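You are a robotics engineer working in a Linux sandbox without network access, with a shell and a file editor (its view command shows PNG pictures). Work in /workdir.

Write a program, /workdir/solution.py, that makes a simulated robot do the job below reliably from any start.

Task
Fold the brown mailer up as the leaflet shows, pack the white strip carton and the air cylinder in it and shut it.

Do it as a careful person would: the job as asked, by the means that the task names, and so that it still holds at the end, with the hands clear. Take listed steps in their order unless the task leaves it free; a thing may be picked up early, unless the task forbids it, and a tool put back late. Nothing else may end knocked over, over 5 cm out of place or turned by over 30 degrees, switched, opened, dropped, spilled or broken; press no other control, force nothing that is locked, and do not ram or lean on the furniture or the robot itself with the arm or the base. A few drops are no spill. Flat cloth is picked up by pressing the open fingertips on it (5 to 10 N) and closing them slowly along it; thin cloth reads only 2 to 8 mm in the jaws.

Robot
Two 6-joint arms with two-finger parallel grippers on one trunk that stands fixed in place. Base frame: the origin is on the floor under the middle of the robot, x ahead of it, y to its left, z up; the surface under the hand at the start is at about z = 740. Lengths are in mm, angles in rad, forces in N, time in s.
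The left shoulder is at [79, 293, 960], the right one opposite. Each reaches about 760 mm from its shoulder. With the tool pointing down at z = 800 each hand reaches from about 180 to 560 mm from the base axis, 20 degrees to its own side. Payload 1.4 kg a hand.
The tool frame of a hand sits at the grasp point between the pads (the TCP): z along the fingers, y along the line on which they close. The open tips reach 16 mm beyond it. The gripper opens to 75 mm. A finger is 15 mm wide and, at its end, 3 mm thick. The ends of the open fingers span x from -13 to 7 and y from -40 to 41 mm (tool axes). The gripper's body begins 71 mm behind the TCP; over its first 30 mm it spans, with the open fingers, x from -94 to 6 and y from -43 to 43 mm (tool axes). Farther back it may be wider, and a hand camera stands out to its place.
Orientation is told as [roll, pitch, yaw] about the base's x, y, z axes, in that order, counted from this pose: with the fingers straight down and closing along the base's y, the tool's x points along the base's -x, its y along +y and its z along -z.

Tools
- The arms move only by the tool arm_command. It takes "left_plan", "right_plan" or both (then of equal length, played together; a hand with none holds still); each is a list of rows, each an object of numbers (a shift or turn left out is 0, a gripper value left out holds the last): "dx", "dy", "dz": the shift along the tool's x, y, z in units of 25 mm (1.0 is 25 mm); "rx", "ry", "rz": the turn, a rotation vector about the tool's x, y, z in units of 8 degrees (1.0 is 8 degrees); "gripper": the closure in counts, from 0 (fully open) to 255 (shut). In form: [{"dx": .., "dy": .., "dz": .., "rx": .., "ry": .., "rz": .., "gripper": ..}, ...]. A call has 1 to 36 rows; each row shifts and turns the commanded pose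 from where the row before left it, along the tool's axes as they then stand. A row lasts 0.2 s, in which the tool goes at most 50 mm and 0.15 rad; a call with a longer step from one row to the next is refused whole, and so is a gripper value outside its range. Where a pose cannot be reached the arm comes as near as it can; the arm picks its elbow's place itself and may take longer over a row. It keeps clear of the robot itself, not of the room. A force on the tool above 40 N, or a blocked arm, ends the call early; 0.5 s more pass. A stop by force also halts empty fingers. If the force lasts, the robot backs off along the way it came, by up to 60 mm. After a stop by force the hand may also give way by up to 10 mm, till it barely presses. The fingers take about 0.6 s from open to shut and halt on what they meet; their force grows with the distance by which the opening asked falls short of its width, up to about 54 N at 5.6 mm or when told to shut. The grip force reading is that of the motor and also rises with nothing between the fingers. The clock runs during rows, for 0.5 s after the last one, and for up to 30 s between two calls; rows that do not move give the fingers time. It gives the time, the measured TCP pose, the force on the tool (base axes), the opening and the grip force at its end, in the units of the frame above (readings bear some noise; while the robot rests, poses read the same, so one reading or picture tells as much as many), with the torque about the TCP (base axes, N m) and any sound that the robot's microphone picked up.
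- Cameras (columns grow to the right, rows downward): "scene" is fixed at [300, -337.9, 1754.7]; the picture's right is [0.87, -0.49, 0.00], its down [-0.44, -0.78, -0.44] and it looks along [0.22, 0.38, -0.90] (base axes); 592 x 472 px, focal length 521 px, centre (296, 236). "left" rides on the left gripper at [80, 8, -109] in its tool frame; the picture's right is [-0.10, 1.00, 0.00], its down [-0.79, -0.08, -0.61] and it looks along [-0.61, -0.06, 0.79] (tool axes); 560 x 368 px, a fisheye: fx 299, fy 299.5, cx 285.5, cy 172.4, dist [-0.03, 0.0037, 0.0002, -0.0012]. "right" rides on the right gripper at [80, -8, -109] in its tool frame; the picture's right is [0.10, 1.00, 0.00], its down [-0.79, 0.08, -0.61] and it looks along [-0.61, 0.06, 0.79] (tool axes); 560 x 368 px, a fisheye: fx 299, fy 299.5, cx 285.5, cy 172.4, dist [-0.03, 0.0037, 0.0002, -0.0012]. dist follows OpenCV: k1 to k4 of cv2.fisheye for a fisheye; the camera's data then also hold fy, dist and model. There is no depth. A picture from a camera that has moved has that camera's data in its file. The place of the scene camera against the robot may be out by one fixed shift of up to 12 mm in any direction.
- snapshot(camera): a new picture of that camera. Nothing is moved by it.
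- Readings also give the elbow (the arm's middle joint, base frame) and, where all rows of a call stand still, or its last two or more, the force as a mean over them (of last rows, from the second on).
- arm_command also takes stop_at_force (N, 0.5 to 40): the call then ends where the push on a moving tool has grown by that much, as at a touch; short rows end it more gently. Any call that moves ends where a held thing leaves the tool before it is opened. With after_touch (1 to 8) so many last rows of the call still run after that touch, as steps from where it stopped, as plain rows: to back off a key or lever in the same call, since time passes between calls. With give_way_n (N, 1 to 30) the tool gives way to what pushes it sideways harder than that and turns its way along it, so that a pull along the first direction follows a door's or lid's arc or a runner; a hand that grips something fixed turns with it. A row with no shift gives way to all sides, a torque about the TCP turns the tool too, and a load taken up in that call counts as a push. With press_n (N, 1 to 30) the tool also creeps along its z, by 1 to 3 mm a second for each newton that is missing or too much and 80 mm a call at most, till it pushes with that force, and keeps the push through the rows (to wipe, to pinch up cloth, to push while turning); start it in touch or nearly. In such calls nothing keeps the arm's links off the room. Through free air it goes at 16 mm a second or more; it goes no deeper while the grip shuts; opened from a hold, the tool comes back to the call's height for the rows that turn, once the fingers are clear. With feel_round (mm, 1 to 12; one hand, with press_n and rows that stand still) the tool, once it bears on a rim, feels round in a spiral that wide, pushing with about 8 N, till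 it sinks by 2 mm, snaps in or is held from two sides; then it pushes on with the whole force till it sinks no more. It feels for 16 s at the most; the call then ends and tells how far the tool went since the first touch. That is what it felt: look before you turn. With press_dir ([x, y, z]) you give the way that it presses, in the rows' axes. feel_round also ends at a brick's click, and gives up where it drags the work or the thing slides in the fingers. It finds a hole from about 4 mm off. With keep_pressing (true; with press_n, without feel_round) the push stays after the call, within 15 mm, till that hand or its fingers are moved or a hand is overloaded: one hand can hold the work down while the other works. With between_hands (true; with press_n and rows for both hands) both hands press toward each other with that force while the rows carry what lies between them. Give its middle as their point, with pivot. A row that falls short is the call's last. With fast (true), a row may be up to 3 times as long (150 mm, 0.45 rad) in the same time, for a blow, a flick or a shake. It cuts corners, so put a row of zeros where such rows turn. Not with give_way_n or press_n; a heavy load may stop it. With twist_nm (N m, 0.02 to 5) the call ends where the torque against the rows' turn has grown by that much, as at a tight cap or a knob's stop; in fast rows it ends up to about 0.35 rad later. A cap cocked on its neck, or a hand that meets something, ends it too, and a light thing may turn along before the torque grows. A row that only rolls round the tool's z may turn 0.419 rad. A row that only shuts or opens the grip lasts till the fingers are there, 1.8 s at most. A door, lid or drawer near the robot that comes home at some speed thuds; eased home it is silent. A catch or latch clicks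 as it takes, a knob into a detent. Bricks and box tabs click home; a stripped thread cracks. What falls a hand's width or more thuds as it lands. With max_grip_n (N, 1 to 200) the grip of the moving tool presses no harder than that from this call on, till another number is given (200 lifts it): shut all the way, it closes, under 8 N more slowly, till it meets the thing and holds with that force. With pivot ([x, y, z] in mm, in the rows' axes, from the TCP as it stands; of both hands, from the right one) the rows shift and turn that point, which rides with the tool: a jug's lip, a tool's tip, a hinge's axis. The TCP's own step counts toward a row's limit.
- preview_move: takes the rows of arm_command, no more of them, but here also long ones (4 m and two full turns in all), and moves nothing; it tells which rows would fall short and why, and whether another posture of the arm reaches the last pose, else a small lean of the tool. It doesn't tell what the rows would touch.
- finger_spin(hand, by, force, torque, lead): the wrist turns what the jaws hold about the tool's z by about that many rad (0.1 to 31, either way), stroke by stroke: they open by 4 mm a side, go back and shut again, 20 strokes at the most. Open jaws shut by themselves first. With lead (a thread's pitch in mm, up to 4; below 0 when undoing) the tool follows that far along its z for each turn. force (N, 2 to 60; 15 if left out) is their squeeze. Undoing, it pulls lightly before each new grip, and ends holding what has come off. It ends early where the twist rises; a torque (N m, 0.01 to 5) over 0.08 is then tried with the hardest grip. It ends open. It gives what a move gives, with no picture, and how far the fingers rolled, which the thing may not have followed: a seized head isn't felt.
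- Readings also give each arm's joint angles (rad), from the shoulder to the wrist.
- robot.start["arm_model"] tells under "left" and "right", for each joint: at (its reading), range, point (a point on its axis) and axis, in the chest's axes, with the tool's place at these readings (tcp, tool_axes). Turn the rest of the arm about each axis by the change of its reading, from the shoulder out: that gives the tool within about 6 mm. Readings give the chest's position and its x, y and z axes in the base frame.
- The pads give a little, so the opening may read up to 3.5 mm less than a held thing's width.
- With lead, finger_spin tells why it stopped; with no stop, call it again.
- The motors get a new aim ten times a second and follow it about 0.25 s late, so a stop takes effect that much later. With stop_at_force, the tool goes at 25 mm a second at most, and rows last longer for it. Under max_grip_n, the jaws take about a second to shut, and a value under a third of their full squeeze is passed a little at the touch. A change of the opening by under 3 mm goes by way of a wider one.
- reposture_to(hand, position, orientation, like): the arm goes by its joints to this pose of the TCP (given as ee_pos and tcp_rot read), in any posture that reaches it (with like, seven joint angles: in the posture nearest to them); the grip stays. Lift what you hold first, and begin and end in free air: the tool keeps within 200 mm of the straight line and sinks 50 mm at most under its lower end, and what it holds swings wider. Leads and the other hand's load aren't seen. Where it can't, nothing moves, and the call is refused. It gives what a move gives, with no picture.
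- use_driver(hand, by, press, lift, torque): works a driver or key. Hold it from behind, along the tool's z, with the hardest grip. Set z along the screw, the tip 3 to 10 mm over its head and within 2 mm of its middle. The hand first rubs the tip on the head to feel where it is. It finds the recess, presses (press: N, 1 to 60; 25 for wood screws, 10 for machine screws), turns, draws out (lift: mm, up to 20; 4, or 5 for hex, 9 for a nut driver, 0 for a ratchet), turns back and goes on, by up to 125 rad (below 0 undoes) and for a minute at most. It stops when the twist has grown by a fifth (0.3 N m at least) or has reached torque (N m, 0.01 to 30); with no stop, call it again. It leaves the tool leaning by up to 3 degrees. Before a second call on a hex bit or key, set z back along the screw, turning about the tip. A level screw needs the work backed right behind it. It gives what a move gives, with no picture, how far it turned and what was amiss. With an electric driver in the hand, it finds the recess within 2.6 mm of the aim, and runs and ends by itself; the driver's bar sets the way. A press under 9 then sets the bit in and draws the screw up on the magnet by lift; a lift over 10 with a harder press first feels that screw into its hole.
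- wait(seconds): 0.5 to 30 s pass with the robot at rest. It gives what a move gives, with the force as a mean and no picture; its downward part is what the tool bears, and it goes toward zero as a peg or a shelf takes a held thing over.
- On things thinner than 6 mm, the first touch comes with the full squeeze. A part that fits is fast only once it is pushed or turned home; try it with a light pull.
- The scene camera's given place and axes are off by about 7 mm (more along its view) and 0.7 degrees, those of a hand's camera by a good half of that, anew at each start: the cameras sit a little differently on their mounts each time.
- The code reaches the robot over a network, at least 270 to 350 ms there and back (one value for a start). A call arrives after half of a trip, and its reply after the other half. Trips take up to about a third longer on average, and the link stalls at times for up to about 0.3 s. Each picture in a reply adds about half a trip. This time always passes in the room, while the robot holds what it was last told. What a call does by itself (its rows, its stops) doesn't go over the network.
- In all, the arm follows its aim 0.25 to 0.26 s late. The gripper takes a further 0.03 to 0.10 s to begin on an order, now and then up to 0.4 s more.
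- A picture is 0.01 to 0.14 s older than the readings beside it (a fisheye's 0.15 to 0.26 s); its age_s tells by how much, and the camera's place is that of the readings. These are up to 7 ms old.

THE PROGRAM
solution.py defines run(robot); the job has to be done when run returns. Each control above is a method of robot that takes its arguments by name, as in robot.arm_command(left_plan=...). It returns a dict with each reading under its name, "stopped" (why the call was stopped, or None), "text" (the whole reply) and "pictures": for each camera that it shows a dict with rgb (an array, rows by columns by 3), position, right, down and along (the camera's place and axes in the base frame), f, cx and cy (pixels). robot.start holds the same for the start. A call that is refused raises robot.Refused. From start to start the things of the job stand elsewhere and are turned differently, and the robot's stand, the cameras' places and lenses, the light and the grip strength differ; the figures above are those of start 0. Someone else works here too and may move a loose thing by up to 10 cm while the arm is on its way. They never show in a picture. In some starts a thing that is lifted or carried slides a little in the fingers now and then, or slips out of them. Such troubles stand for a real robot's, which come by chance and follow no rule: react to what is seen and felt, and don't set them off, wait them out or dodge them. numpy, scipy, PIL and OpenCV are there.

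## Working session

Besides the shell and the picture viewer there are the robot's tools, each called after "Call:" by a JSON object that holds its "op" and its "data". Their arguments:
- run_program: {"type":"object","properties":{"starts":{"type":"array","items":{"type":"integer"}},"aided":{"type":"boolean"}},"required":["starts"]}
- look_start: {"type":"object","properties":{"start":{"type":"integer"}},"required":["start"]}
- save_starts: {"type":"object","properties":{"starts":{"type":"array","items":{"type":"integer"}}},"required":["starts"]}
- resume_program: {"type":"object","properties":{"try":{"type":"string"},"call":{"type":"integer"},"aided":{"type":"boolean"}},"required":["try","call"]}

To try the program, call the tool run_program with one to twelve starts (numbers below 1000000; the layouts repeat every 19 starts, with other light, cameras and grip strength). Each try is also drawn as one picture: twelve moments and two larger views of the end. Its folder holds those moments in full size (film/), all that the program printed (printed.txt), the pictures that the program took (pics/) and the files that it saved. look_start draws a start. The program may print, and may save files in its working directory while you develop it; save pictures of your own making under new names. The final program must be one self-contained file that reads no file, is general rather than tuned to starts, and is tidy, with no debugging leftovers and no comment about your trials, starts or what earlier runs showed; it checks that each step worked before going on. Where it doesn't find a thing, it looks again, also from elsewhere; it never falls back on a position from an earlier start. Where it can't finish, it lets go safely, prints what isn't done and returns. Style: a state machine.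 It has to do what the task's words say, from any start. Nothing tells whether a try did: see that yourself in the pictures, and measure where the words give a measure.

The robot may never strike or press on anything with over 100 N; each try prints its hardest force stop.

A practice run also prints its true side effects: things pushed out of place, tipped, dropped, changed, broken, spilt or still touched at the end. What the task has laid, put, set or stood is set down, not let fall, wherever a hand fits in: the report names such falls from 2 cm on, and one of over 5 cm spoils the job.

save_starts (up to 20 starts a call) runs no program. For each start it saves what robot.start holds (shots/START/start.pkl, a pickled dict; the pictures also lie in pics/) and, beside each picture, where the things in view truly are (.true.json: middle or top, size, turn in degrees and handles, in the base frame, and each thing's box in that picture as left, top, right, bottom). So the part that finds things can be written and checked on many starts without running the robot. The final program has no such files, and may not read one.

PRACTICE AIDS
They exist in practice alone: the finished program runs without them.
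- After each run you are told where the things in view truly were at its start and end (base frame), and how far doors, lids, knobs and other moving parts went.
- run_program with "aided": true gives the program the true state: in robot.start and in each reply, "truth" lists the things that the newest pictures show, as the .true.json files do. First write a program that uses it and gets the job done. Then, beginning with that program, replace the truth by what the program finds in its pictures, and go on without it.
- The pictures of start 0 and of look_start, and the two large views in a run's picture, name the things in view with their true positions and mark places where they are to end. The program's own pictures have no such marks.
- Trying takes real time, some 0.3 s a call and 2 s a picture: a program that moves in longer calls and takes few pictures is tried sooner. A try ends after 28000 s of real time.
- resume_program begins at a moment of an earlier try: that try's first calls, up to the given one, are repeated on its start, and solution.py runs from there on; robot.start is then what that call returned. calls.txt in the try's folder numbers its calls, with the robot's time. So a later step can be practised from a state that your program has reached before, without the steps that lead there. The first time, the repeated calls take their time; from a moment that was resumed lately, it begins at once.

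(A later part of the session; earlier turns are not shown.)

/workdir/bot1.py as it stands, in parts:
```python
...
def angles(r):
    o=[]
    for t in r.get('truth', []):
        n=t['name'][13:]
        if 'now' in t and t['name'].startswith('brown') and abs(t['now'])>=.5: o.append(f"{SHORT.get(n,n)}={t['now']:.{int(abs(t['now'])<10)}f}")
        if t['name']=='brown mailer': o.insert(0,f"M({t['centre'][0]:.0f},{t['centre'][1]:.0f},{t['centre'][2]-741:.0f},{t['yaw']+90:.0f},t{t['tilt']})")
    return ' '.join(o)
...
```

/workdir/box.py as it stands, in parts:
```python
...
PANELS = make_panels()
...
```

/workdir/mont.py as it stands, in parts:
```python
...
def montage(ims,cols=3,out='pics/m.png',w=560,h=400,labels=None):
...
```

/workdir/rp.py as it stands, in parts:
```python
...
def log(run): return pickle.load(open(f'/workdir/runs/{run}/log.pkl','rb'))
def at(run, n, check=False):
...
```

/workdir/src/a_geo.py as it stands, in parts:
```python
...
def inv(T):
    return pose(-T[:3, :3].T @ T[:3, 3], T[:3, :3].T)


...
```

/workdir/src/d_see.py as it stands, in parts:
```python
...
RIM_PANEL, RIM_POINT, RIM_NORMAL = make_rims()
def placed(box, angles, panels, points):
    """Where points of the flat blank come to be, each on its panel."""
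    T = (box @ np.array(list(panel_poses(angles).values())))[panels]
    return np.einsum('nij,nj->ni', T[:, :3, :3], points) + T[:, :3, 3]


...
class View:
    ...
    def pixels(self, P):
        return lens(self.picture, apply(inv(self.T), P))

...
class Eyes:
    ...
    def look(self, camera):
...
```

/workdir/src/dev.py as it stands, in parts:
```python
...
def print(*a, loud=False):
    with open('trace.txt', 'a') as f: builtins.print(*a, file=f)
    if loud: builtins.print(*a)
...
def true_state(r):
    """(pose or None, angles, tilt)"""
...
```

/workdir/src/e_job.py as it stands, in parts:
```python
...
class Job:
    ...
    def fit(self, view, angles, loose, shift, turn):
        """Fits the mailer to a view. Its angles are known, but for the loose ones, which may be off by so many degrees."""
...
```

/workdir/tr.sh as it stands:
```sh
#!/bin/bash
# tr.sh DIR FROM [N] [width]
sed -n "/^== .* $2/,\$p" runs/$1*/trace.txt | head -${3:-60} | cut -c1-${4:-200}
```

```bash
cd /workdir && cat src/d_see.py src/dev.py
```

```text
# ---------------------------------------------------------------- the pictures

DESK = np.array([(x, y, TABLE) for x, y in [(260, -330), (420, -330), (570, -330), (570, 0), (570, 380), (420, 380), (260, 380), (260, 0)]])
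FINGER_ENDS = np.array([[6, 39.3, 15.5], [6, -39.3, 15.5]])
HAND_BALLS = [(0, 38, 10, 12), (0, -38, 10, 12), (-15, 40, -22, 30), (-15, -40, -22, 30), (-15, 25, -65, 38), (-15, -25, -65, 38), (-68, 25, -65, 42),
              (-68, -25, -65, 42), (-45, 0, -120, 42), (-45, 0, -170, 42), (5, 0, -120, 16), (30, 0, -120, 16), (55, 0, -120, 16), (83, 0, -118, 27)]
HAND_SKIN = np.array([np.add(ball[:3], ball[3] * d) for ball in HAND_BALLS for d in np.vstack([np.eye(3), -np.eye(3)])])
# What is printed on each item's top: its size, its blue patches and its dark patches (x0, x1, y0, y1, depth of shade).
PRINTS = {'carton': ((148, 42), [(-75, -52, -23, 23, 1)],
                     [(-75, -52, -23, 23, .3), (-44, 67, 4, 14, .8), (-44, 26, -13, -7, .3), (35, 64, -17, -3, .8)]),
          'cylinder': ((90, 30), [(-33, -25, -4, 4, 1), (25, 33, -4, 4, 1)],
                       [(-46, 46, -16, 16, .2), (-20, 20, -7, 7, 0), (-17, 17, -4, 4, .35), (-46, -38, -16, 16, 1), (38, 46, -16, 16, 1)])}


def make_rims(step=6):
    """Points along the outline of each panel as the blank lies flat: panel number, place and outward normal."""
    rims = []
    for k, (_, _, _, outline) in enumerate(PANELS.values()):
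        corners = np.c_[outline, np.zeros(len(outline))]
        for a, b in zip(corners, np.roll(corners, -1, axis=0)):
            count = round(np.linalg.norm(b - a) / step)
            rims += [(k, a + (b - a) * (i + .5) / count, np.cross(unit(b - a), (0, 0, 1))) for i in range(count) if count > 1]
    return [np.array(column) for column in zip(*rims)]


RIM_PANEL, RIM_POINT, RIM_NORMAL = make_rims()


def placed(box, angles, panels, points):
    """Where points of the flat blank come to be, each on its panel."""
    T = (box @ np.array(list(panel_poses(angles).values())))[panels]
    return np.einsum('nij,nj->ni', T[:, :3, :3], points) + T[:, :3, 3]


def sample(image, uv):
    uv = uv.astype(np.float32)
    return cv2.remap(image, uv[..., 0], uv[..., 1], cv2.INTER_LINEAR)


def white(pixels):
    """The colour of the bright pixels that are least brown."""
    pixels = pixels[pixels[:, 0] > .6 * np.percentile(pixels[:, 0], 85)]
    warmth = np.log(pixels[:, 0] / pixels[:, 2])
    return np.median(pixels[warmth < np.percentile(warmth, 10) + .12], axis=0).astype(np.float32)


def likeness(image, pattern, least):
    """Normalised correlation at each place, in which a contrast below `least` counts for little."""
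    pattern = pattern - pattern.mean()
    mean = cv2.blur(image, pattern.shape[::-1])
    spread = np.maximum(cv2.blur(image * image, pattern.shape[::-1]) - mean * mean, 0) + least ** 2
    return np.maximum(cv2.filter2D(image, -1, pattern), 0) / np.sqrt(spread * pattern.size * (pattern ** 2).sum())


def paint(size, patches, grain):
    x, y = np.meshgrid(*[(np.arange(4 * n) + .5 - 2 * n) * grain / 4 for n in 2 * (np.array(size) / grain / 2).astype(int) + 1])
    image = np.zeros(x.shape, np.float32)
    for x0, x1, y0, y1, shade in patches:
        image[(x0 < x) & (x < x1) & (y0 < y) & (y < y1)] = shade
    return cv2.resize(cv2.GaussianBlur(image, (0, 0), 6 / grain), None, fx=.25, fy=.25, interpolation=cv2.INTER_AREA)


class View:
    """A picture with its camera's pose. `card` is 1 where card shows, -1 where none does and 0 where that can't be told."""

    def __init__(self, picture, T, limbs):
        self.picture, self.T, self.shape = picture, T, picture['rgb'].shape[:2]
        hidden = np.zeros(self.shape, np.uint8)
        for *centre, radius in limbs:
            P = apply(inv(T), centre)
            if P[2] > 1.5 * radius:
                cv2.circle(hidden, lens(picture, P).astype(int).tolist(), int(picture['f'] * (radius + 6) / P[2]), 1, -1)
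        self.free = hidden == 0
        rgb = picture['rgb'].astype(np.float32) + 1
        desk, whole = rgb[(self.fill([self.pixels(DESK)]) > 0) & self.free], white(rgb.reshape(-1, 3))
        desk = white(desk) if len(desk) > 5000 else whole
        self.rgb = rgb / (desk if desk[0] / desk[2] < 1.2 * whole[0] / whole[2] else whole) + .04
        self.warmth = np.log(self.rgb[..., 0] / self.rgb[..., 2])
        card = np.clip((cv2.GaussianBlur(self.warmth, (0, 0), .7) - .2) / .12, -1, 1)
        self.card = card * (self.free & np.where(card > 0, self.rgb[..., 0] > .2, self.rgb.max(-1) > .5))

    def pixels(self, P):
        return lens(self.picture, apply(inv(self.T), P))

    def fill(self, polygons):
        mask = np.zeros(self.shape, np.uint8)
        for uv in polygons:
            cv2.fillPoly(mask, [np.clip(uv * 16, -1e5, 1e5).astype(np.int32)], 1, shift=4)
        return mask

    def cover(self, box, angles):
        """The mailer's silhouette."""
        uv = self.pixels(placed(box, angles, OUTLINE_PANEL, OUTLINE_POINT))
        return self.fill(np.split(uv, np.flatnonzero(np.diff(OUTLINE_PANEL)) + 1))

    def rim(self, box, angles):
        """The points that make up the silhouette: their panels, places, pixels and outward normals in the picture."""
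        at = lambda shift: self.pixels(placed(box, angles, RIM_PANEL, RIM_POINT + shift))
        uv = at(0)
        normal = (at(np.cross(RIM_NORMAL, (0, 0, 1))) - uv) @ [[0, -1], [1, 0]]
        normal *= (np.sign(((at(RIM_NORMAL) - uv) * normal).sum(1)) / (np.linalg.norm(normal, axis=1) + 1e-9))[:, None]
        face = (((at((0, 0, CARD)) - uv) * normal).sum(1) > 0)[:, None] * np.array([0, 0, CARD])
        uv = at(face)
        covered = sample(self.cover(box, angles), uv[:, None] + normal[:, None] * np.array([-4, 2.5, 5])[:, None])
        keep = (covered == (1, 0, 0)).all(1)
        return RIM_PANEL[keep], (RIM_POINT + face)[keep], uv[keep], normal[keep]

    def shown(self, box, angles):
        """The share of the silhouette that no arm hides."""
        return sample(np.uint8(self.free), self.rim(box, angles)[2][None]).mean()

    def edges(self, box, angles, reach):
        """The same, with the pixels at which the card is seen to end, up to `reach` pixels away."""
        panels, points, uv, normal = self.rim(box, angles)
        if not len(uv):
            return panels, points, uv, normal
        steps = np.arange(-reach - 4, reach + 4.1, .5)
        line = uv[:, None] + normal[:, None] * steps[:, None]
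        card, blue = sample(self.card, line), sample(np.ascontiguousarray(self.rgb[..., 2]), line)
        drop = ndimage.correlate1d(card, np.r_[np.ones(6), 0, -np.ones(6)] / 12)[:, 8:-8]
        i, j = np.arange(len(uv)), (drop - .1 * np.abs(steps[8:-8]) / reach).argmax(1) + 8
        rise = np.maximum(np.diff(blue[i[:, None], j[:, None] + np.arange(-5, 6)]), 0) ** 2
        found = uv + normal * (steps[j] + rise @ np.arange(-2.25, 2.3, .5) / (rise.sum(1) + 1e-9))[:, None]
        keep = (card[i, j - 5] > .5) & (card[i, j + 5] < -.5) & (blue[i, j + 5] > 1.15 * blue[i, j - 5])
        return panels[keep], points[keep], found[keep], normal[keep]

    def search(self, layers, score, centre, reach, yaws, grain):
        """The pose on a level plane, near the centre, at which the score of the turned top view is highest."""
        half = int((reach + 80) / grain)
        steps = np.arange(-2 * half, 2 * half + 1) * grain / 2
        uv = self.pixels(np.dstack([*np.meshgrid(steps, steps), np.zeros((len(steps),) * 2)]) + centre)
        tops = [cv2.GaussianBlur(sample(layer.astype(np.float32), uv), (0, 0), .8) for layer in layers]
        near = np.hypot(*np.meshgrid(steps[::2], steps[::2])) < reach
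        best = []
        for yaw in yaws:
            turn = 2 * rz(yaw)[:2, :2]
            warp = np.c_[turn, 2 * half - turn @ (half, half)]
            scores = near * score(*[cv2.warpAffine(top, warp, near.shape, flags=cv2.WARP_INVERSE_MAP | cv2.INTER_LINEAR) for top in tops])
            _, value, _, at = cv2.minMaxLoc(scores)
            best.append((value, *(centre + rz(yaw) @ np.r_[np.subtract(at, half), 0] * grain)[:2], yaw))
        value, x, y, yaw = max(best)
        return value, on_table(x, y, yaw)

    def find_blank(self, grain=6):
        """The flat blank's rough pose, or None."""
        shape = np.zeros((91, 111), np.uint8)
        for _, _, _, outline in PANELS.values():
            cv2.fillPoly(shape, [(16 * (np.array(outline) / grain + (55, 45))).astype(np.int32)], 1, shift=4)
        pattern = 2 * shape.astype(np.float32) - cv2.dilate(shape, np.ones((9, 9)))
        score = lambda card: cv2.filter2D(card, -1, pattern / np.abs(pattern).sum(), borderType=cv2.BORDER_CONSTANT)
        value, T = self.search([self.card], score, (380, 0, TABLE), 480, range(0, 360, 4), grain)
        return T if value > .55 else None

    def find_item(self, name, near, reach, level=0):
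        """How well the item's print is matched near a point of the table, and at which pose."""
        size, blue, dark = PRINTS[name]
        layers = [np.clip(-self.warmth - .08, 0, .6) * self.free, np.clip(1.2 - self.rgb[..., 2], 0, 1) * self.free]
        def best(centre, reach, yaws, grain):
            patterns = [paint(size, patches, grain) for patches in (blue, dark)]
            score = lambda a, b: np.sqrt(likeness(a, patterns[0], .03) * likeness(b, patterns[1], .05))
            return self.search(layers, score, (*centre[:2], TABLE + level + ITEMS[name][2]), reach, yaws, grain)
        T = best(near, reach, range(0, 360, 10), 3)[1]
        return best(T[:3, 3], 26, yaw_of(T) + np.arange(-7.5, 7.6, 1.5), 1.25)

    def bare(self):
        """Where the picture shows bare table."""
        light = cv2.GaussianBlur(self.rgb.mean(-1), (0, 0), 1)
        rough = cv2.morphologyEx(light, cv2.MORPH_GRADIENT, np.ones((3, 3)))
        return ndimage.median_filter(self.free & (light > .6) & (rough < .07) & (cv2.blur(np.ptp(self.rgb, axis=-1), (3, 3)) < .12), 3)

    def finger_end(self, uv):
        """The pixel at which the dark finger ends that is expected near uv, or None."""
        x0, y0, zoom = int(uv[0]) - 28, int(uv[1]) - 24, 4
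        grey = cv2.resize(self.rgb[y0:y0 + 60, x0:x0 + 56].max(-1), None, fx=zoom, fy=zoom, interpolation=cv2.INTER_CUBIC)
        dark, light = np.percentile(grey[-8 * zoom:], 10), np.percentile(grey[:30 * zoom], 20)
        for _ in range(2):
            blobs = ndimage.label(grey < (dark + light) / 2)[0]
            if light < 1.5 * dark + .08 or not blobs[-1].any():
                return None
            ys, xs = np.nonzero(blobs == np.bincount(blobs[-1][blobs[-1] > 0]).argmax())
            top, xs = ys.min(), xs[ys < ys.min() + 3 * zoom]
            if top < 5 * zoom or np.ptp(xs) > 10 * zoom:
                return None
            light = np.median(grey[top - 4 * zoom:top - 2 * zoom, max(0, int(xs.mean()) - 3 * zoom):int(xs.mean()) + 3 * zoom])
        return np.array([x0 + (xs.mean() + .5) / zoom - .5, y0 + top / zoom - .5])


def make_outlines(step=30):
    points = [(k, (*p, CARD / 2)) for k, (_, _, _, outline) in enumerate(PANELS.values()) for a, b in zip(outline, outline[1:] + outline[:1])
              for p in np.linspace(a, b, math.ceil(math.dist(a, b) / step), endpoint=False)]
    return [np.array(column) for column in zip(*points)]


OUTLINE_PANEL, OUTLINE_POINT = make_outlines()


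def settle(views, state, size, coarse=True):
    """Fits the mailer to the views. state(u) is its pose and its angles, where u is expected to lie within about 1 of zero.

    Gives u, its covariance, and the share of the visible outline that the picture bears out.
    """
    u = np.zeros(size)
    if coarse:
        def overlap(v):
            return sum((view.card * view.cover(*state(v))).sum() for view in views) - 15 * v @ v
        best = overlap(u)
        for step in (1, .5, .25, .12):
            for _ in range(6):
                before = best
                for change in np.vstack([np.eye(size), -np.eye(size)]) * step:
                    value = overlap(u + change)
                    if value > best:
                        best, u = value, u + change
                if best == before:
                    break
    for reach in (10, 6, 4, 3):
        found = [(view, *view.edges(*state(u), reach)) for view in views]
        def misfit(v):
            box, angles = state(v)
            return np.concatenate([((view.pixels(placed(box, angles, panels, points)) - uv) * normal).sum(1)
                                   for view, panels, points, uv, normal in found])
        for _ in range(3):
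            r = misfit(u)
            J = np.array([misfit(u + d) - r for d in 1e-3 * np.eye(size)]).T / 1e-3
            weight = .5 / (1 + (r / (reach / 4)) ** 2)
            covariance = np.linalg.inv(J.T * weight @ J + np.eye(size))
            u = u - covariance @ (J.T * weight @ r + u)
    visible = sum((np.abs(sample(view.card, (uv + 3 * normal)[None])) > .5).sum() for view in views
                  for _, _, uv, normal in [view.rim(*state(u))] if len(uv))
    return u, covariance, (np.abs(r) < 1.5).sum() / max(visible, 30)


def sighting(view, box):
    """The flat blank's pose in the camera's axes and a square root of its weight, or None if it shows too little."""
    _, _, uv, normal = view.rim(box, {})
    if len(uv) < 40:
        return None
    card, centre = cv2.GaussianBlur(view.card, (0, 0), 3), np.array(view.shape[::-1]) / 2
    shifts = np.array([(x, y) for x in range(-54, 55, 3) for y in range(-54, 55, 3)])
    options = []
    for roll in range(-9, 10, 3):
        inside, outside = [centre + (uv + d * normal - centre) @ rz(roll)[:2, :2].T + shifts[:, None] for d in (-5, 5)]
        scores = (sample(card, inside) - sample(card, outside)).sum(1)
        options.append((scores.max(), roll, *shifts[scores.argmax()] / view.picture['f']))
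    _, roll, right, down = max(options)
    X = pose(R=rot([-down, right, 0]) @ rz(roll)) @ inv(view.T) @ box
    sigma = np.array([20, 20, 20, .08, .08, .08])
    u, covariance, share = settle([view], lambda u: (view.T @ twist(u * sigma) @ X, {}), 6, coarse=False)
    covariance = covariance * np.outer(sigma, sigma) + np.diag([.5, .5, .5, .002, .002, .002]) ** 2
    return (twist(u * sigma) @ X, np.linalg.cholesky(np.linalg.inv(covariance)).T) if share > .6 else None


class Eyes:
    """Takes pictures and finds out where the cameras and hands truly are."""

    def __init__(self, arms):
        self.arms = arms
        self.scene = cam_pose(arms.robot.start['pictures']['scene'])
        self.clutter = self.room = False
        self.wide = None

    def note_room(self, room):
        """Adds pixels of the scene camera that show the table, or the flat things of the job."""
        self.room = self.room | room
        self.wide = cv2.distanceTransform(np.uint8(self.room), cv2.DIST_L2, 3)

    def clear(self, P, margin=0):
        """Whether the scene camera has seen past these points, and so many pixels round them."""
        return sample(self.wide, lens(self.arms.robot.start['pictures']['scene'], apply(inv(self.scene), P))[None])[0] > margin + .5

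    def risk(self, way):
        """A cost for how much of a hand would be low over the table where something may stand."""
        P = apply(way.T, HAND_SKIN)
        return .3 * np.clip(TABLE + 110 - P[:, 2], 0, 50) @ ~self.clear(P, 5)

    def limbs(self, hand):
        """Balls that cover an arm."""
        points = self.arms.model[hand].chain.frames(self.arms.joints(hand))[1]
        balls = [(*P, radius) for k, radius in ((1, 55), (2, 62), (3, 62), (4, 55)) for P in np.linspace(points[k], points[k + 1], 9)]
        return balls + [(*apply(self.arms.tool(hand), ball[:3]), ball[3]) for ball in HAND_BALLS]

    def shade(self, balls):
        """The share of the table that these balls hide from the scene camera."""
        eye, balls = self.scene[:3, 3], np.array(balls)
        rays = [unit(np.subtract((x, y, TABLE), eye)) for x in range(200, 601, 25) for y in range(-400, 401, 25)]
        return np.mean([(np.linalg.norm(np.cross(balls[:, :3] - eye, ray), axis=1) < balls[:, 3]).any() for ray in rays])

    def look(self, camera):
        picture = self.arms.robot.snapshot(camera=camera)['pictures'][camera]
        limbs = [ball for h in HANDS if h != camera for ball in self.limbs(h)]
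        if camera in HANDS:
            return View(picture, self.arms.tool(camera) @ self.arms.model[camera].camera(), limbs)
        view = View(picture, self.scene, limbs)
        view.card[self.clutter] = 0
        return view

    def calibrate(self, box, scene, shots):
        """Fits the errors of arms and cameras to views of the flat blank, (hand, joints, view) each. Gives the blank's pose."""
        models, given = self.arms.model, cam_pose(scene.picture)
        ends = {}
        for h in HANDS:
            views = [view for hand, _, view in shots if hand == h]
            for k, uv in enumerate(lens(views[0].picture, apply(inv(models[h].lens), FINGER_ENDS))):
                found = [end for view in views for end in [view.finger_end(uv)] if end is not None]
                if found:
                    ends[h, k] = views[0].picture, np.median(found, axis=0)
        def unpack(u):
            errors = {h: ERROR_MEAN + ERROR_SIGMA * u[9 + 24 * k:33 + 24 * k] for k, h in enumerate(HANDS)}
            return box @ pose((50 * u[0], 50 * u[1], 0), rz(5 * u[2])), given @ twist(u[3:9] * [8, 8, 14, .012, .012, .012]), errors
        def misfit(u):
            blank, camera, errors = unpack(u)
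            parts = [u] + [3 * (lens(picture, apply(inv(models[h].camera(errors[h])), FINGER_ENDS[k])) - uv) for (h, k), (picture, uv) in ends.items()]
            for h, q, load, (X, weight) in seen:
                E = inv(models[h].tool(q, errors[h], load) @ models[h].camera(errors[h]) if h else camera) @ blank @ inv(X)
                parts.append(weight @ np.r_[E[:3, 3], rotvec(E[:3, :3])])
            return np.concatenate(parts)
        u = np.zeros(57)
        for _ in range(2):
            seen = [(h, q, h and models[h].load(q), found) for h, q, view in [(None, None, scene)] + shots
                    for found in [sighting(view, unpack(u)[0])] if found]
            fit = least_squares(misfit, u, loss='soft_l1', f_scale=2, ftol=1e-3)
            u = fit.x
            blank, scene.T, errors = unpack(u)
            for h, q, view in shots:
                view.T = models[h].tool(q, errors[h]) @ models[h].camera(errors[h])
        counts = [sum(s[0] == h for s in seen) for h in (None, *HANDS)]
        #% print('calibrate', counts, len(ends), 'cost %.0f' % fit.cost, 'prior %.0f' % (u @ u), 'worst %.1f' % np.abs(fit.fun[57:]).max())
        if counts[0] < 1 or min(counts[1:]) < 4 or fit.cost > 150:
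            return None
        self.scene = scene.T
        self.clutter = cv2.dilate(((scene.card > 0) > cv2.dilate(scene.cover(blank, {}), np.ones((9, 9)))).astype(np.uint8), np.ones((5, 5))) > 0
        for h in HANDS:
            models[h].error = errors[h]
            self.arms.sync(h)
        return blank

# ---- development harness
import pickle, glob, sys, traceback, builtins, time
def print(*a, loud=False):
    with open('trace.txt', 'a') as f: builtins.print(*a, file=f)
    if loud: builtins.print(*a)
SHORT = {'front wall':'front','back wall':'back','left outer wall':'left outer','left wall top':'left top','left inner wall':'left inner','right outer wall':'right outer','right wall top':'right top','right inner wall':'right inner','left lid wing':'left wing','right lid wing':'right wing','tuck flap':'flap','lid flap':'flap'}
ABBR = {'front':'F','back':'B','left front ear':'LFe','right front ear':'RFe','left back ear':'LBe','right back ear':'RBe','left outer':'Lo','left top':'Lt','left inner':'Li','right outer':'Ro','right top':'Rt','right inner':'Ri','left wing':'Lw','right wing':'Rw'}
def true_state(r):
    """(pose or None, angles, tilt)"""
    A = {}; M = None; tilt = None; src = []; dst = []
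    for t in r.get('truth', []):
        n = t['name'][13:]; n = SHORT.get(n, n)
        if 'now' in t and t['name'].startswith('brown'):
            A[n] = t['now']
            p = {'front': (-59, 0), 'back': (59, 0), 'left outer': (0, 103.4), 'right outer': (0, -103.4)}.get(n)
            if p: src.append(p); dst.append(t['pivot'][:2])
        if t['name'] == 'brown mailer':
            M = pose((t['centre'][0], t['centre'][1], 740), rz(t['yaw'] + 90)); tilt = (t['tilt'], t['centre'][2] - 741); src.append((0, 0)); dst.append(t['centre'][:2])
    if M is not None and len(src) >= 4:
        s, d = np.array(src, float) @ [1, 1j], np.array(dst, float) @ [1, 1j]
        w = ((d - d.mean()) * np.conj(s - s.mean())).sum(); w /= abs(w); c = d.mean() - w * s.mean()
        M = on_table(c.real, c.imag, np.degrees(np.angle(w)))
    return M, A, tilt
def state_text(M, A, tilt=None):
    o = [] if M is None else ['M(%.0f,%.0f,%.1f%s)' % (M[0, 3], M[1, 3], yaw_of(M), ' t%g z%g' % tilt if tilt and any(tilt) else '')]
    return ' '.join(o + ['%s=%.0f' % (ABBR.get(n, n), a) for n, a in sorted(A.items()) if abs(a) >= .5])
class Spy:
    def __init__(s, robot, n=0):
        s.robot, s.start, s.n, s.log, s.job, s.last = robot, robot.start, n, [('start', robot.start, None)], None, ''
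        s.Refused = robot.Refused
    G = None
    def truth(s): return s.log[-1][1]
    def gauge(s, job):
        M = true_state(s.start)[0]
        for l in s.log:
            if l[0].startswith('snap') and 'scene' in l[1]['pictures']: M = true_state(l[1])[0]; break
        if M is None: return
        s.G = job.box @ inv(M); print('gauge', (job.box - M)[:2, 3].round(1), 'yaw %.1f' % yaw_of(s.G))
        for h in HANDS: print(h, ((job.arms.model[h].error - ERROR_MEAN) / ERROR_SIGMA).round(1).tolist())
    def compare(s, box, angles, share, overlap):
        M, A, _ = true_state(s.truth()); o = ['   see %.2f %d' % (share, overlap), state_text(box, {})]
        if M is not None and s.G is not None:
            D = inv(s.G @ M) @ box; o.append('err(%.1f,%.1f,%.1f)' % (*D[:2, 3], yaw_of(D)))
        print(*o, *['%s=%.0f/%s' % (ABBR.get(n, n), a, '%.0f' % A[n] if n in A else '?') for n, a in angles.items()])
    def compare_item(s, name, value, place):
        o = ['   item', name, '%.2f' % value, '(%.0f,%.0f,%.0f)' % (*place[:2, 3], yaw_of(place))]
        for t in s.truth().get('truth', []):
            if t['name'] == {'carton': 'white strip carton', 'cylinder': 'air cylinder'}[name] and s.G is not None:
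                D = inv(s.G @ on_table(*t['centre'][:2], t['yaw'])) @ place; o.append('err(%.1f,%.1f,%.1f)' % (*D[:2, 3], wrap(yaw_of(D), 180)))
        print(*o)
    def __getattr__(s, name):
        def call(**k):
            s.n += 1
            r = getattr(s.robot, name)(**k); j = s.job
            f = sys._getframe(1)
            while f.f_back and f.f_code.co_name in ('go', 'move', 'travel', 'look', 'wait', 'firmly', 'recover', 'press', 'fit', '<dictcomp>', '<listcomp>', '<lambda>'): f = f.f_back
            tag = '%s:%d' % (f.f_code.co_name[:9], f.f_lineno - f.f_code.co_firstlineno)
            s.log.append((('snap ' if name == 'snapshot' else 'go ') + '%d %s' % (s.n, tag), {**j.arms.reading, **{a: v for a, v in r.items() if a != 'text'}}, dict(G=s.G, scene=j.eyes.scene, box=j.box.copy(), angles=dict(j.angles), asked=dict(j.arms.asked), err={h: j.arms.model[h].error.copy() for h in HANDS})))
            v = lambda x, d=0: '(' + ','.join('%.*f' % (d, a) for a in x) + ')'
            o = []
            for h in HANDS:
                if h + '_plan' in k:
                    w = j.arms.way[h]; T = j.arms.model[h].tool(np.array(r[h + '_joint angles'])[JOINTS]); B = inv(j.box)
                    o.append(h[0] + v(apply(B, w.P)) + 'd' + v(apply(B @ T, w.at) - apply(B, w.P)) + 'F' + v(B[:3, :3] @ r[h + '_force']) + 'w%.0f' % r[h + '_width'] + ('g%.0f' % r[h + '_grasp_force'] if w.width and r[h + '_grasp_force'] > 4 else ''))
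            if name == 'reposture_to': o.append(k['hand'] + v(np.array(r[k['hand'] + '_ee_pos']) - k['position'], 1) + ' t=%.1f' % r['time_s'])
            if name == 'snapshot': o.append('#%d %s' % (sum(l[0].startswith('snap') for l in s.log) - 1, k['camera']))
            st = true_state(r); st = (state_text(st[0], {}, st[2]), state_text(None, st[1])); parts = [st[0]] * bool(st[0]) + st[1].split()
            new = [p for p in parts if p not in s.last]; s.last = parts if parts else s.last
            extra = ['%s: %s' % (a, str(b)[:110]) for a, b in r.items() if ('out of reach' in a or 'sound' in a or 'hear' in a or a != 'text' and isinstance(b, str) and 'click' in b or a == 'stopped') and b]
            extra += [l[:120] for l in r.get('text', '').split('\n') if re.search('click|sound|heard|thud', l)]
            print(s.n, tag, *o, *new, *extra)
            return r
        return call
class Stop(Exception): pass
def run(robot):
    global print
    spy = Spy(robot); job = Job(spy); spy.job = job; step = job.step; quiet = print
    def marked(state):
        a = job.arms
        print('==', spy.n, state, 't=%.0f' % a.reading['time_s'], time.strftime('%H:%M:%S')); spy.state = state
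        if state == LAST or a.reading['time_s'] > TMAX: raise Stop
        try: return step(state)
        except (Trouble, robot.Refused):
            e = sys.exc_info(); print('TROUBLE', spy.n, state, str(e[1])[:100], [(f.name, f.lineno) for f in traceback.extract_tb(e[2])][2:5], loud=True)
            raise
    job.step = marked
    try:
        try: job.work()
        except Stop: pass
        print('END', spy.state, 't=%.0f' % job.arms.reading['time_s'], spy.last, loud=True)
    except Exception:
        e = sys.exc_info(); print('ERROR', repr(e[1]), [(f.name, f.lineno) for f in traceback.extract_tb(e[2])], loud=True)
    finally:
        pickle.dump(spy.log, open('log.pkl', 'wb'))
TMAX = 1600
```

```bash
cd /workdir && cat rp.py mont.py tk.py; ./tr.sh 060_start93 tuck 45 200
```

```text
"""replay helpers: a Job as it stood at a logged call"""
from plan import *
import solution as SOL, functools
@functools.lru_cache(3)
def log(run): return pickle.load(open(f'/workdir/runs/{run}/log.pkl','rb'))
def at(run, n, check=False):
    L=log(run); tag,r,info=L[n]
    class R(Fake):
        def __init__(s): s.start=L[0][1]; s.r=dict(r); s.r['stopped']=None; s.r['text']=''
        def snapshot(s,camera): return s.r
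    job=Job(R()); a=job.arms; a.reading=job.arms.robot.r
    for h in HANDS: a.model[h].error=info['err'][h].copy(); a.sync(h)
    job.eyes.scene=info['scene']; job.box=info['box'].copy(); job.angles=dict(info['angles'])
    if check:
        a.__class__=Check; err={h:a.model[h].error for h in HANDS}; a.setup(job); a.ang=dict(job.angles)
        for h in HANDS: a.model[h].error=err[h]; a.w[h]=r[h+'_width']
    return job
def clutter(run):
    L=log(run); k=next(k for k,l in enumerate(L) if l[0].startswith('snap') and 'scene' in l[1]['pictures']); c=next(l[2] for l in L[1:] if l[2]['G'] is not None)
    j=at(run,k); j.eyes.scene=c['scene']; v=j.eyes.look('scene')
    return cv2.dilate(((v.card > 0) > cv2.dilate(v.cover(c['box'], {}), np.ones((9, 9)))).astype(np.uint8), np.ones((5, 5))) > 0
import sys,pickle,cv2,numpy as np,glob,os
def load(run):
    d=sorted(glob.glob(f'runs/{int(run):03d}_*'))[0]
    f=glob.glob(d+'/**/log.pkl',recursive=True)[0]
    return pickle.load(open(f,'rb'))
def pics(log):
    return [(tag,c,p,r) for tag,r,_ in log if tag.startswith('snap') for c,p in r['pictures'].items()]
def montage(ims,cols=3,out='pics/m.png',w=560,h=400,labels=None):
    T=[]
    for i,a in enumerate(ims):
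        s=min(w/a.shape[1],h/a.shape[0]); a=cv2.resize(a,None,fx=s,fy=s,interpolation=cv2.INTER_CUBIC if s>1 else cv2.INTER_AREA)
        t=np.zeros((h,w,3),np.uint8); t[:a.shape[0],:a.shape[1]]=a[:h,:w]
        if labels: cv2.putText(t,labels[i],(3,14),0,0.5,(255,255,0),1,cv2.LINE_AA)
        T.append(t)
    while len(T)%cols: T.append(np.zeros_like(T[0]))
    cv2.imwrite(out,np.vstack([np.hstack(T[k:k+cols]) for k in range(0,len(T),cols)])[...,::-1])
if __name__=='__main__':
    P=pics(load(sys.argv[1])); sel=eval('list(range(len(P)))['+sys.argv[2]+']') if ':' in sys.argv[2] else eval('['+sys.argv[2]+']')
    cols=int(sys.argv[3]) if len(sys.argv)>3 else 3
    w=int(sys.argv[4]) if len(sys.argv)>4 else 560
    print(len(P))
    montage([P[i][2]['rgb'] for i in sel],cols,labels=[f'{i} {P[i][1]} {P[i][0][5:]}' for i in sel],w=w,h=int(w*368/560))
"""compact tuck table"""
from rp import *
import glob
for d in sorted(glob.glob(f'runs/{sys.argv[1]}_start*')):
    L=log(d[5:]); A={}; o=[]; M=None
    for tag,r,info in L:
        m,a,t=SOL.true_state(r); A.update(a); M=m if m is not None else M
        if tag.startswith('go') and re.search('bend_flap:1|take_wedg:(6|10)|lower_wed|tuck:|press_lid:5',tag) and not r.get('stopped'):
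            o.append('%s%.0f/%.0f'%(tag.split()[2][0],A.get('back',0)+A.get('lid',0),A.get('flap',0)))
    print(d[-2:],*o,'| end B%.0f lid%.0f flap%.0f'%(A['back'],A['lid'],A['flap']), 'w%.0f %.0f'%(A['left wing'],A['right wing']))
== 364 tuck t=943 04:18:09
365 anchor:6 left(-1.2,0.2,-1.8) t=947.8
366 anchor:6 right(0.8,0.3,0.7) t=948.8
367 bend_flap:3 l(55,73,219)d(2,1,-0)F(2,1,-0)w50 flap=-1 lid=6
368 bend_flap:4 l(55,73,219)d(2,-0,-1)F(0,2,-0)w2 flap=1
369 bend_flap:10 l(7,73,156)d(-1,2,-3)F(-3,1,5)w3 M(398,17,-1.0 t0 z1) flap=102 F=83 LFe=90 Lo=90 lid=20
370 take_wedg:4 #41 scene
371 take_wedg:5 r(20,-0,148)d(-1,2,3)F(3,1,1)w70 M(398,17,-0.5 t0 z1) B=86
372 take_wedg:6 r(41,-0,146)d(4,-0,4)F(-1,-0,4)w42 B=87 flap=104
373 take_wedg:7 l(6,73,158)d(-1,1,-5)F(0,1,-1)w8 M(401,16,-1.3) B=86 flap=101 lid=22
374 take_wedg:8 l(15,200,225)d(-1,1,1)F(-1,1,0)w50 M(401,17,-1.0) RBe=90 Ri=101 Ro=90
375 take_wedg:10 r(41,-0,146)d(2,-1,3)F(-1,-1,6)w37 flap=104 lid=23
376 take_wedg:10 r(41,-0,145)d(6,-1,2)F(3,1,5)w31g4 B=87 flap=120 lid=20
377 take_wedg:10 r(41,-0,144)d(7,1,6)F(-0,2,-0)w31 M(399,18,-1.0) flap=121 Lt=77 lid=17 stopped: stopped in row 3 (right hand): the held thing left the tool; the commanded pose is now the measured one
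378 take_wedg:10 r(41,-0,144)d(7,-2,-0)F(-0,0,4)w26 M(395,17,-1.5) flap=136 lid=16
379 take_wedg:11 #42 right flap=132 lid=15
380 lower_wed:6 r(31,0,142)d(9,-2,-4)F(2,1,4)w28 M(395,17,-1.6) flap=138 lid=22
381 lower_wed:6 r(17,-0,134)d(14,-1,1)F(3,1,5)w28 flap=139 lid=28
382 lower_wed:6 r(4,0,122)d(17,-0,8)F(1,0,4)w26g4 B=88 flap=142 lid=35 RFe=90 Rw=86
383 lower_wed:6 r(-7,0,108)d(16,1,13)F(2,2,4)w26 M(396,17,-1.7) B=90 flap=143 Li=102 lid=43 Rw=88
384 lower_wed:6 r(-14,0,95)d(13,0,14)F(-3,-1,5)w26g4 M(396,17,-1.6) B=91 flap=142 lid=53
385 lower_wed:6 r(-17,-0,86)d(9,-0,10)F(1,3,3)w26g4 M(396,16,-1.6) flap=143 LFe=90 lid=64
386 lower_wed:6 r(-16,0,84)d(6,-0,8)F(2,2,0)w26g4 M(395,16,-1.3) Lw=89 lid=68
387 lower_wed:6 r(-16,-0,85)d(6,-1,6)F(-0,-0,4)w25g4 M(395,15,-1.0) flap=146 lid=70 Rw=89
388 tuck:14 #43 right flap=141 lid=69
389 tuck:16 r(-14,-0,81)d(3,-2,0)F(-1,0,3)w44 M(395,15,-0.7) flap=105 lid=76
390 tuck:18 r(-17,-0,72)d(5,-5,-6)F(-1,-1,2)w64 M(394,14,-0.5) flap=91 lid=88
391 press_lid:2 r(-18,-0,62)d(3,-8,-3)F(-3,-2,11)w64 M(393,13,-0.5) flap=89 lid=91
392 press_lid:3 M(393,14,-0.5) flap=88
393 press_lid:4 r(-18,-0,94)d(-0,-4,-9)F(3,2,-1)w64 flap=93 lid=84
394 press_lid:5
395 rise:7 l(-45,200,130)d(-0,-0,-1)F(3,-1,0)w50 r(-45,-200,130)d(-2,-2,-4)F(-2,1,-1)w64 M(393,14,-1.0) LBe=90 Li=102 Lo=90 RBe=90
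396 see:2 #44 scene
   see 0.88 7198 M(390,11,-0.7) err(-0.7,-2.8,0.7)
   see 0.64 6488 M(391,11,-0.5) err(-0.2,-2.4,0.8)
   see 0.80 6899 M(390,11,-0.7) err(-0.5,-2.8,0.6)
   see 0.89 7198 M(390,11,-0.7) err(-0.6,-2.8,0.7) lid=93/? flap=85/? Lw=89/89 Rw=89/89
== 396 tuck t=1030 04:19:34
== 396 shut t=1030 04:19:34
397 shut:2 l(-20,200,110)d(-1,-1,0)F(-0,-2,-0)w75
398 shut:3 #45 left M(393,14,-0.5) B=91 flap=93 F=83 lid=84
399 shut:4 l(-45,200,130)d(-2,-0,-1)F(-4,1,-1)w75
   see 0.81 13773 M(390,18,-0.8) err(-0.8,4.9,0.1) lid=84/84 flap=85/93
400 shut:8 r(-18,0,89)d(2,-4,-2)F(-0,0,1)w0
401 press_lid:2 r(-18,0,62)d(-3,-13,-2)F(0,-1,12)w0 M(393,13,-0.5) flap=88 lid=91
```

```bash
cd /workdir && cat > v1.py <<'E'
from rp import *
import glob, mont
ims=[];lab=[]
for d in sorted(glob.glob('runs/060_start*')):
    L=log(d[5:]); A={}
    for tag,r,info in L:
        m,a,t=SOL.true_state(r); A.update(a)
        if tag.startswith('snap') and sys.argv[1] in tag and 'right' in r['pictures']:
            ims.append(r['pictures']['right']['rgb']); lab.append('%s flap %.0f lid %.0f w%.0f'%(d[-2:],A['flap'],A['lid']+A['back'],r.get('right_width',0))); break
mont.montage(ims,3,w=560,h=368,labels=lab)
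E
python3 v1.py take_wedg
```

```text
(no output)
```

View /workdir/pics/m.png

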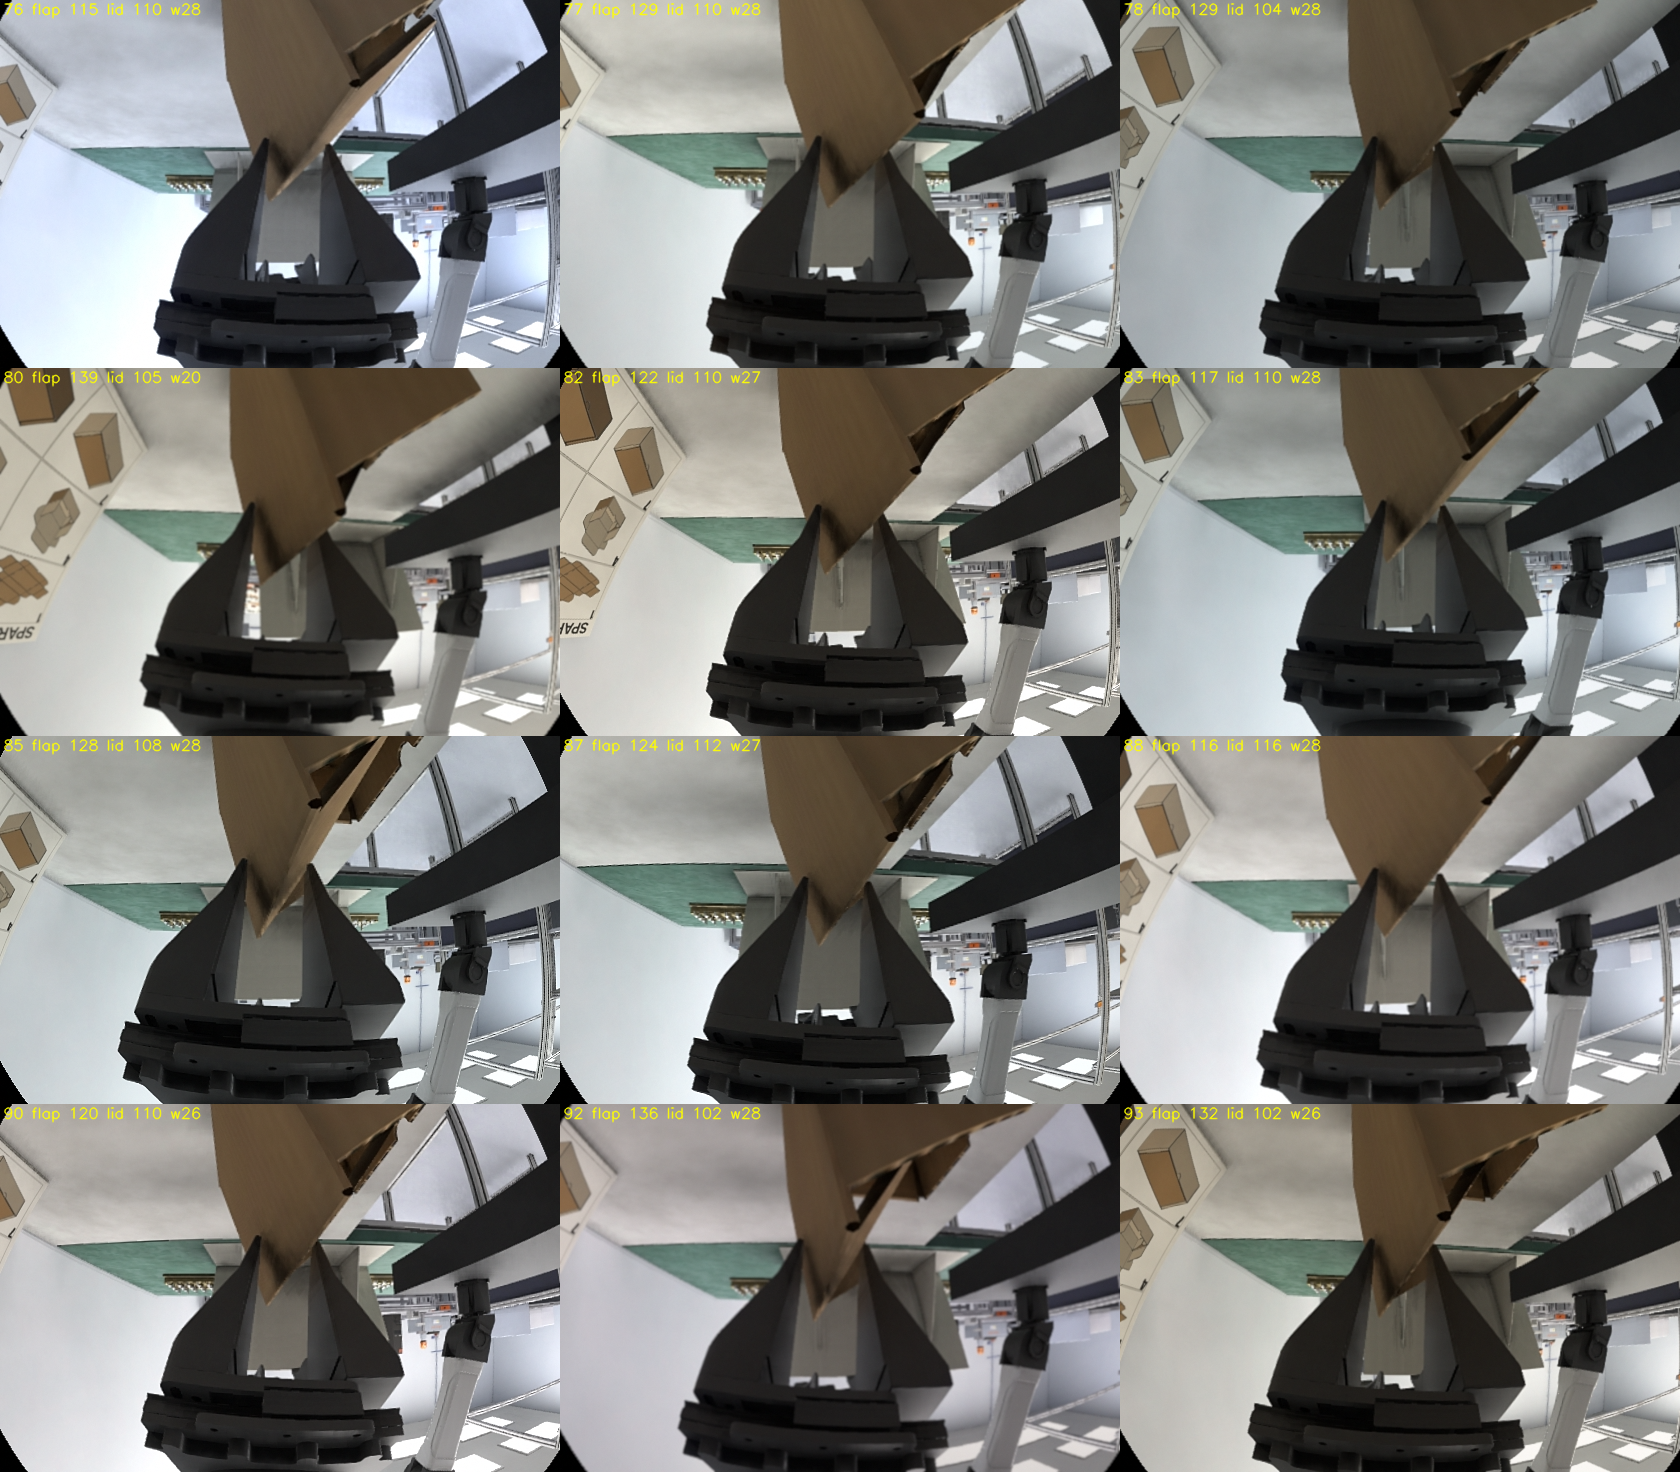

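```bash
cd /workdir && cat > v2.py <<'E'
from rp import *
import glob, mont, time
SOL.print=lambda *a,**k:None
ims=[];lab=[]
for d in sorted(glob.glob('runs/060_start*')):
    L=log(d[5:]); A={}
    for n,(tag,r,info) in enumerate(L):
        m,a,t=SOL.true_state(r); A.update(a)
        if tag.startswith('snap') and sys.argv[1] in tag and 'right' in r['pictures']:
            j=at(d[5:],n); j.arms.robot.compare=lambda *a:None
            v=j.eyes.look('right'); t0=time.time()
            lid=110 if sys.argv[1]=='take_wedg' else 158
            f=j.fit(v,{**j.angles,'lid':lid-j.angles['back'],'flap':120},{'lid':8,'flap':12},8,2)
            print(d[-2:],'true %.0f %.0f'%(A['lid']+A['back'],A['flap']),'fit %.0f %.0f share %.2f'%(f.angles['lid']+f.angles['back'],f.angles['flap'],f.share),(inv(j.box)@f.box)[:2,3].round(0),'%.1fs'%(time.time()-t0))
            im=r['pictures']['right']['rgb'].copy()
            for k,name in enumerate(PANELS):
                if name in('lid','flap','right wing','front'):
                    P=placed(f.box,f.angles,RIM_PANEL[RIM_PANEL==k],RIM_POINT[RIM_PANEL==k])
                    for uv in v.pixels(P): cv2.circle(im,tuple(uv.round().astype(int).tolist()),1,{'lid':(0,255,0),'flap':(255,0,0),'right wing':(0,0,255),'front':(255,255,0)}[name],-1)
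            ims.append(im[:260,130:480]); lab.append('%s flap %.0f/%.0f'%(d[-2:],f.angles['flap'],A['flap'])); break
mont.montage(ims,4,w=420,h=312,labels=lab)
E
python3 v2.py take_wedg
```

```text
76 true 110 115 fit 109 118 share 0.75 [ 8. -9.] 1.9s
77 true 110 129 fit 106 124 share 0.56 [ 9. -1.] 2.2s
78 true 104 129 fit 101 126 share 0.71 [  3. -10.] 1.4s
80 true 105 139 fit 105 128 share 0.86 [7. 9.] 1.7s
82 true 110 122 fit 109 120 share 0.61 [  7. -10.] 1.4s
83 true 110 117 fit 111 119 share 0.75 [ 4. -6.] 1.5s
85 true 108 128 fit 105 129 share 0.79 [ 7. -2.] 1.3s
87 true 112 124 fit 109 121 share 0.72 [12. -5.] 1.5s
88 true 116 116 fit 115 125 share 0.77 [ 11. -10.] 1.4s
90 true 110 120 fit 108 121 share 0.67 [  9. -10.] 1.4s
92 true 102 136 fit 99 136 share 0.71 [-1. -5.] 1.6s
93 true 102 132 fit 100 133 share 0.50 [ 5. -4.] 1.6s
```

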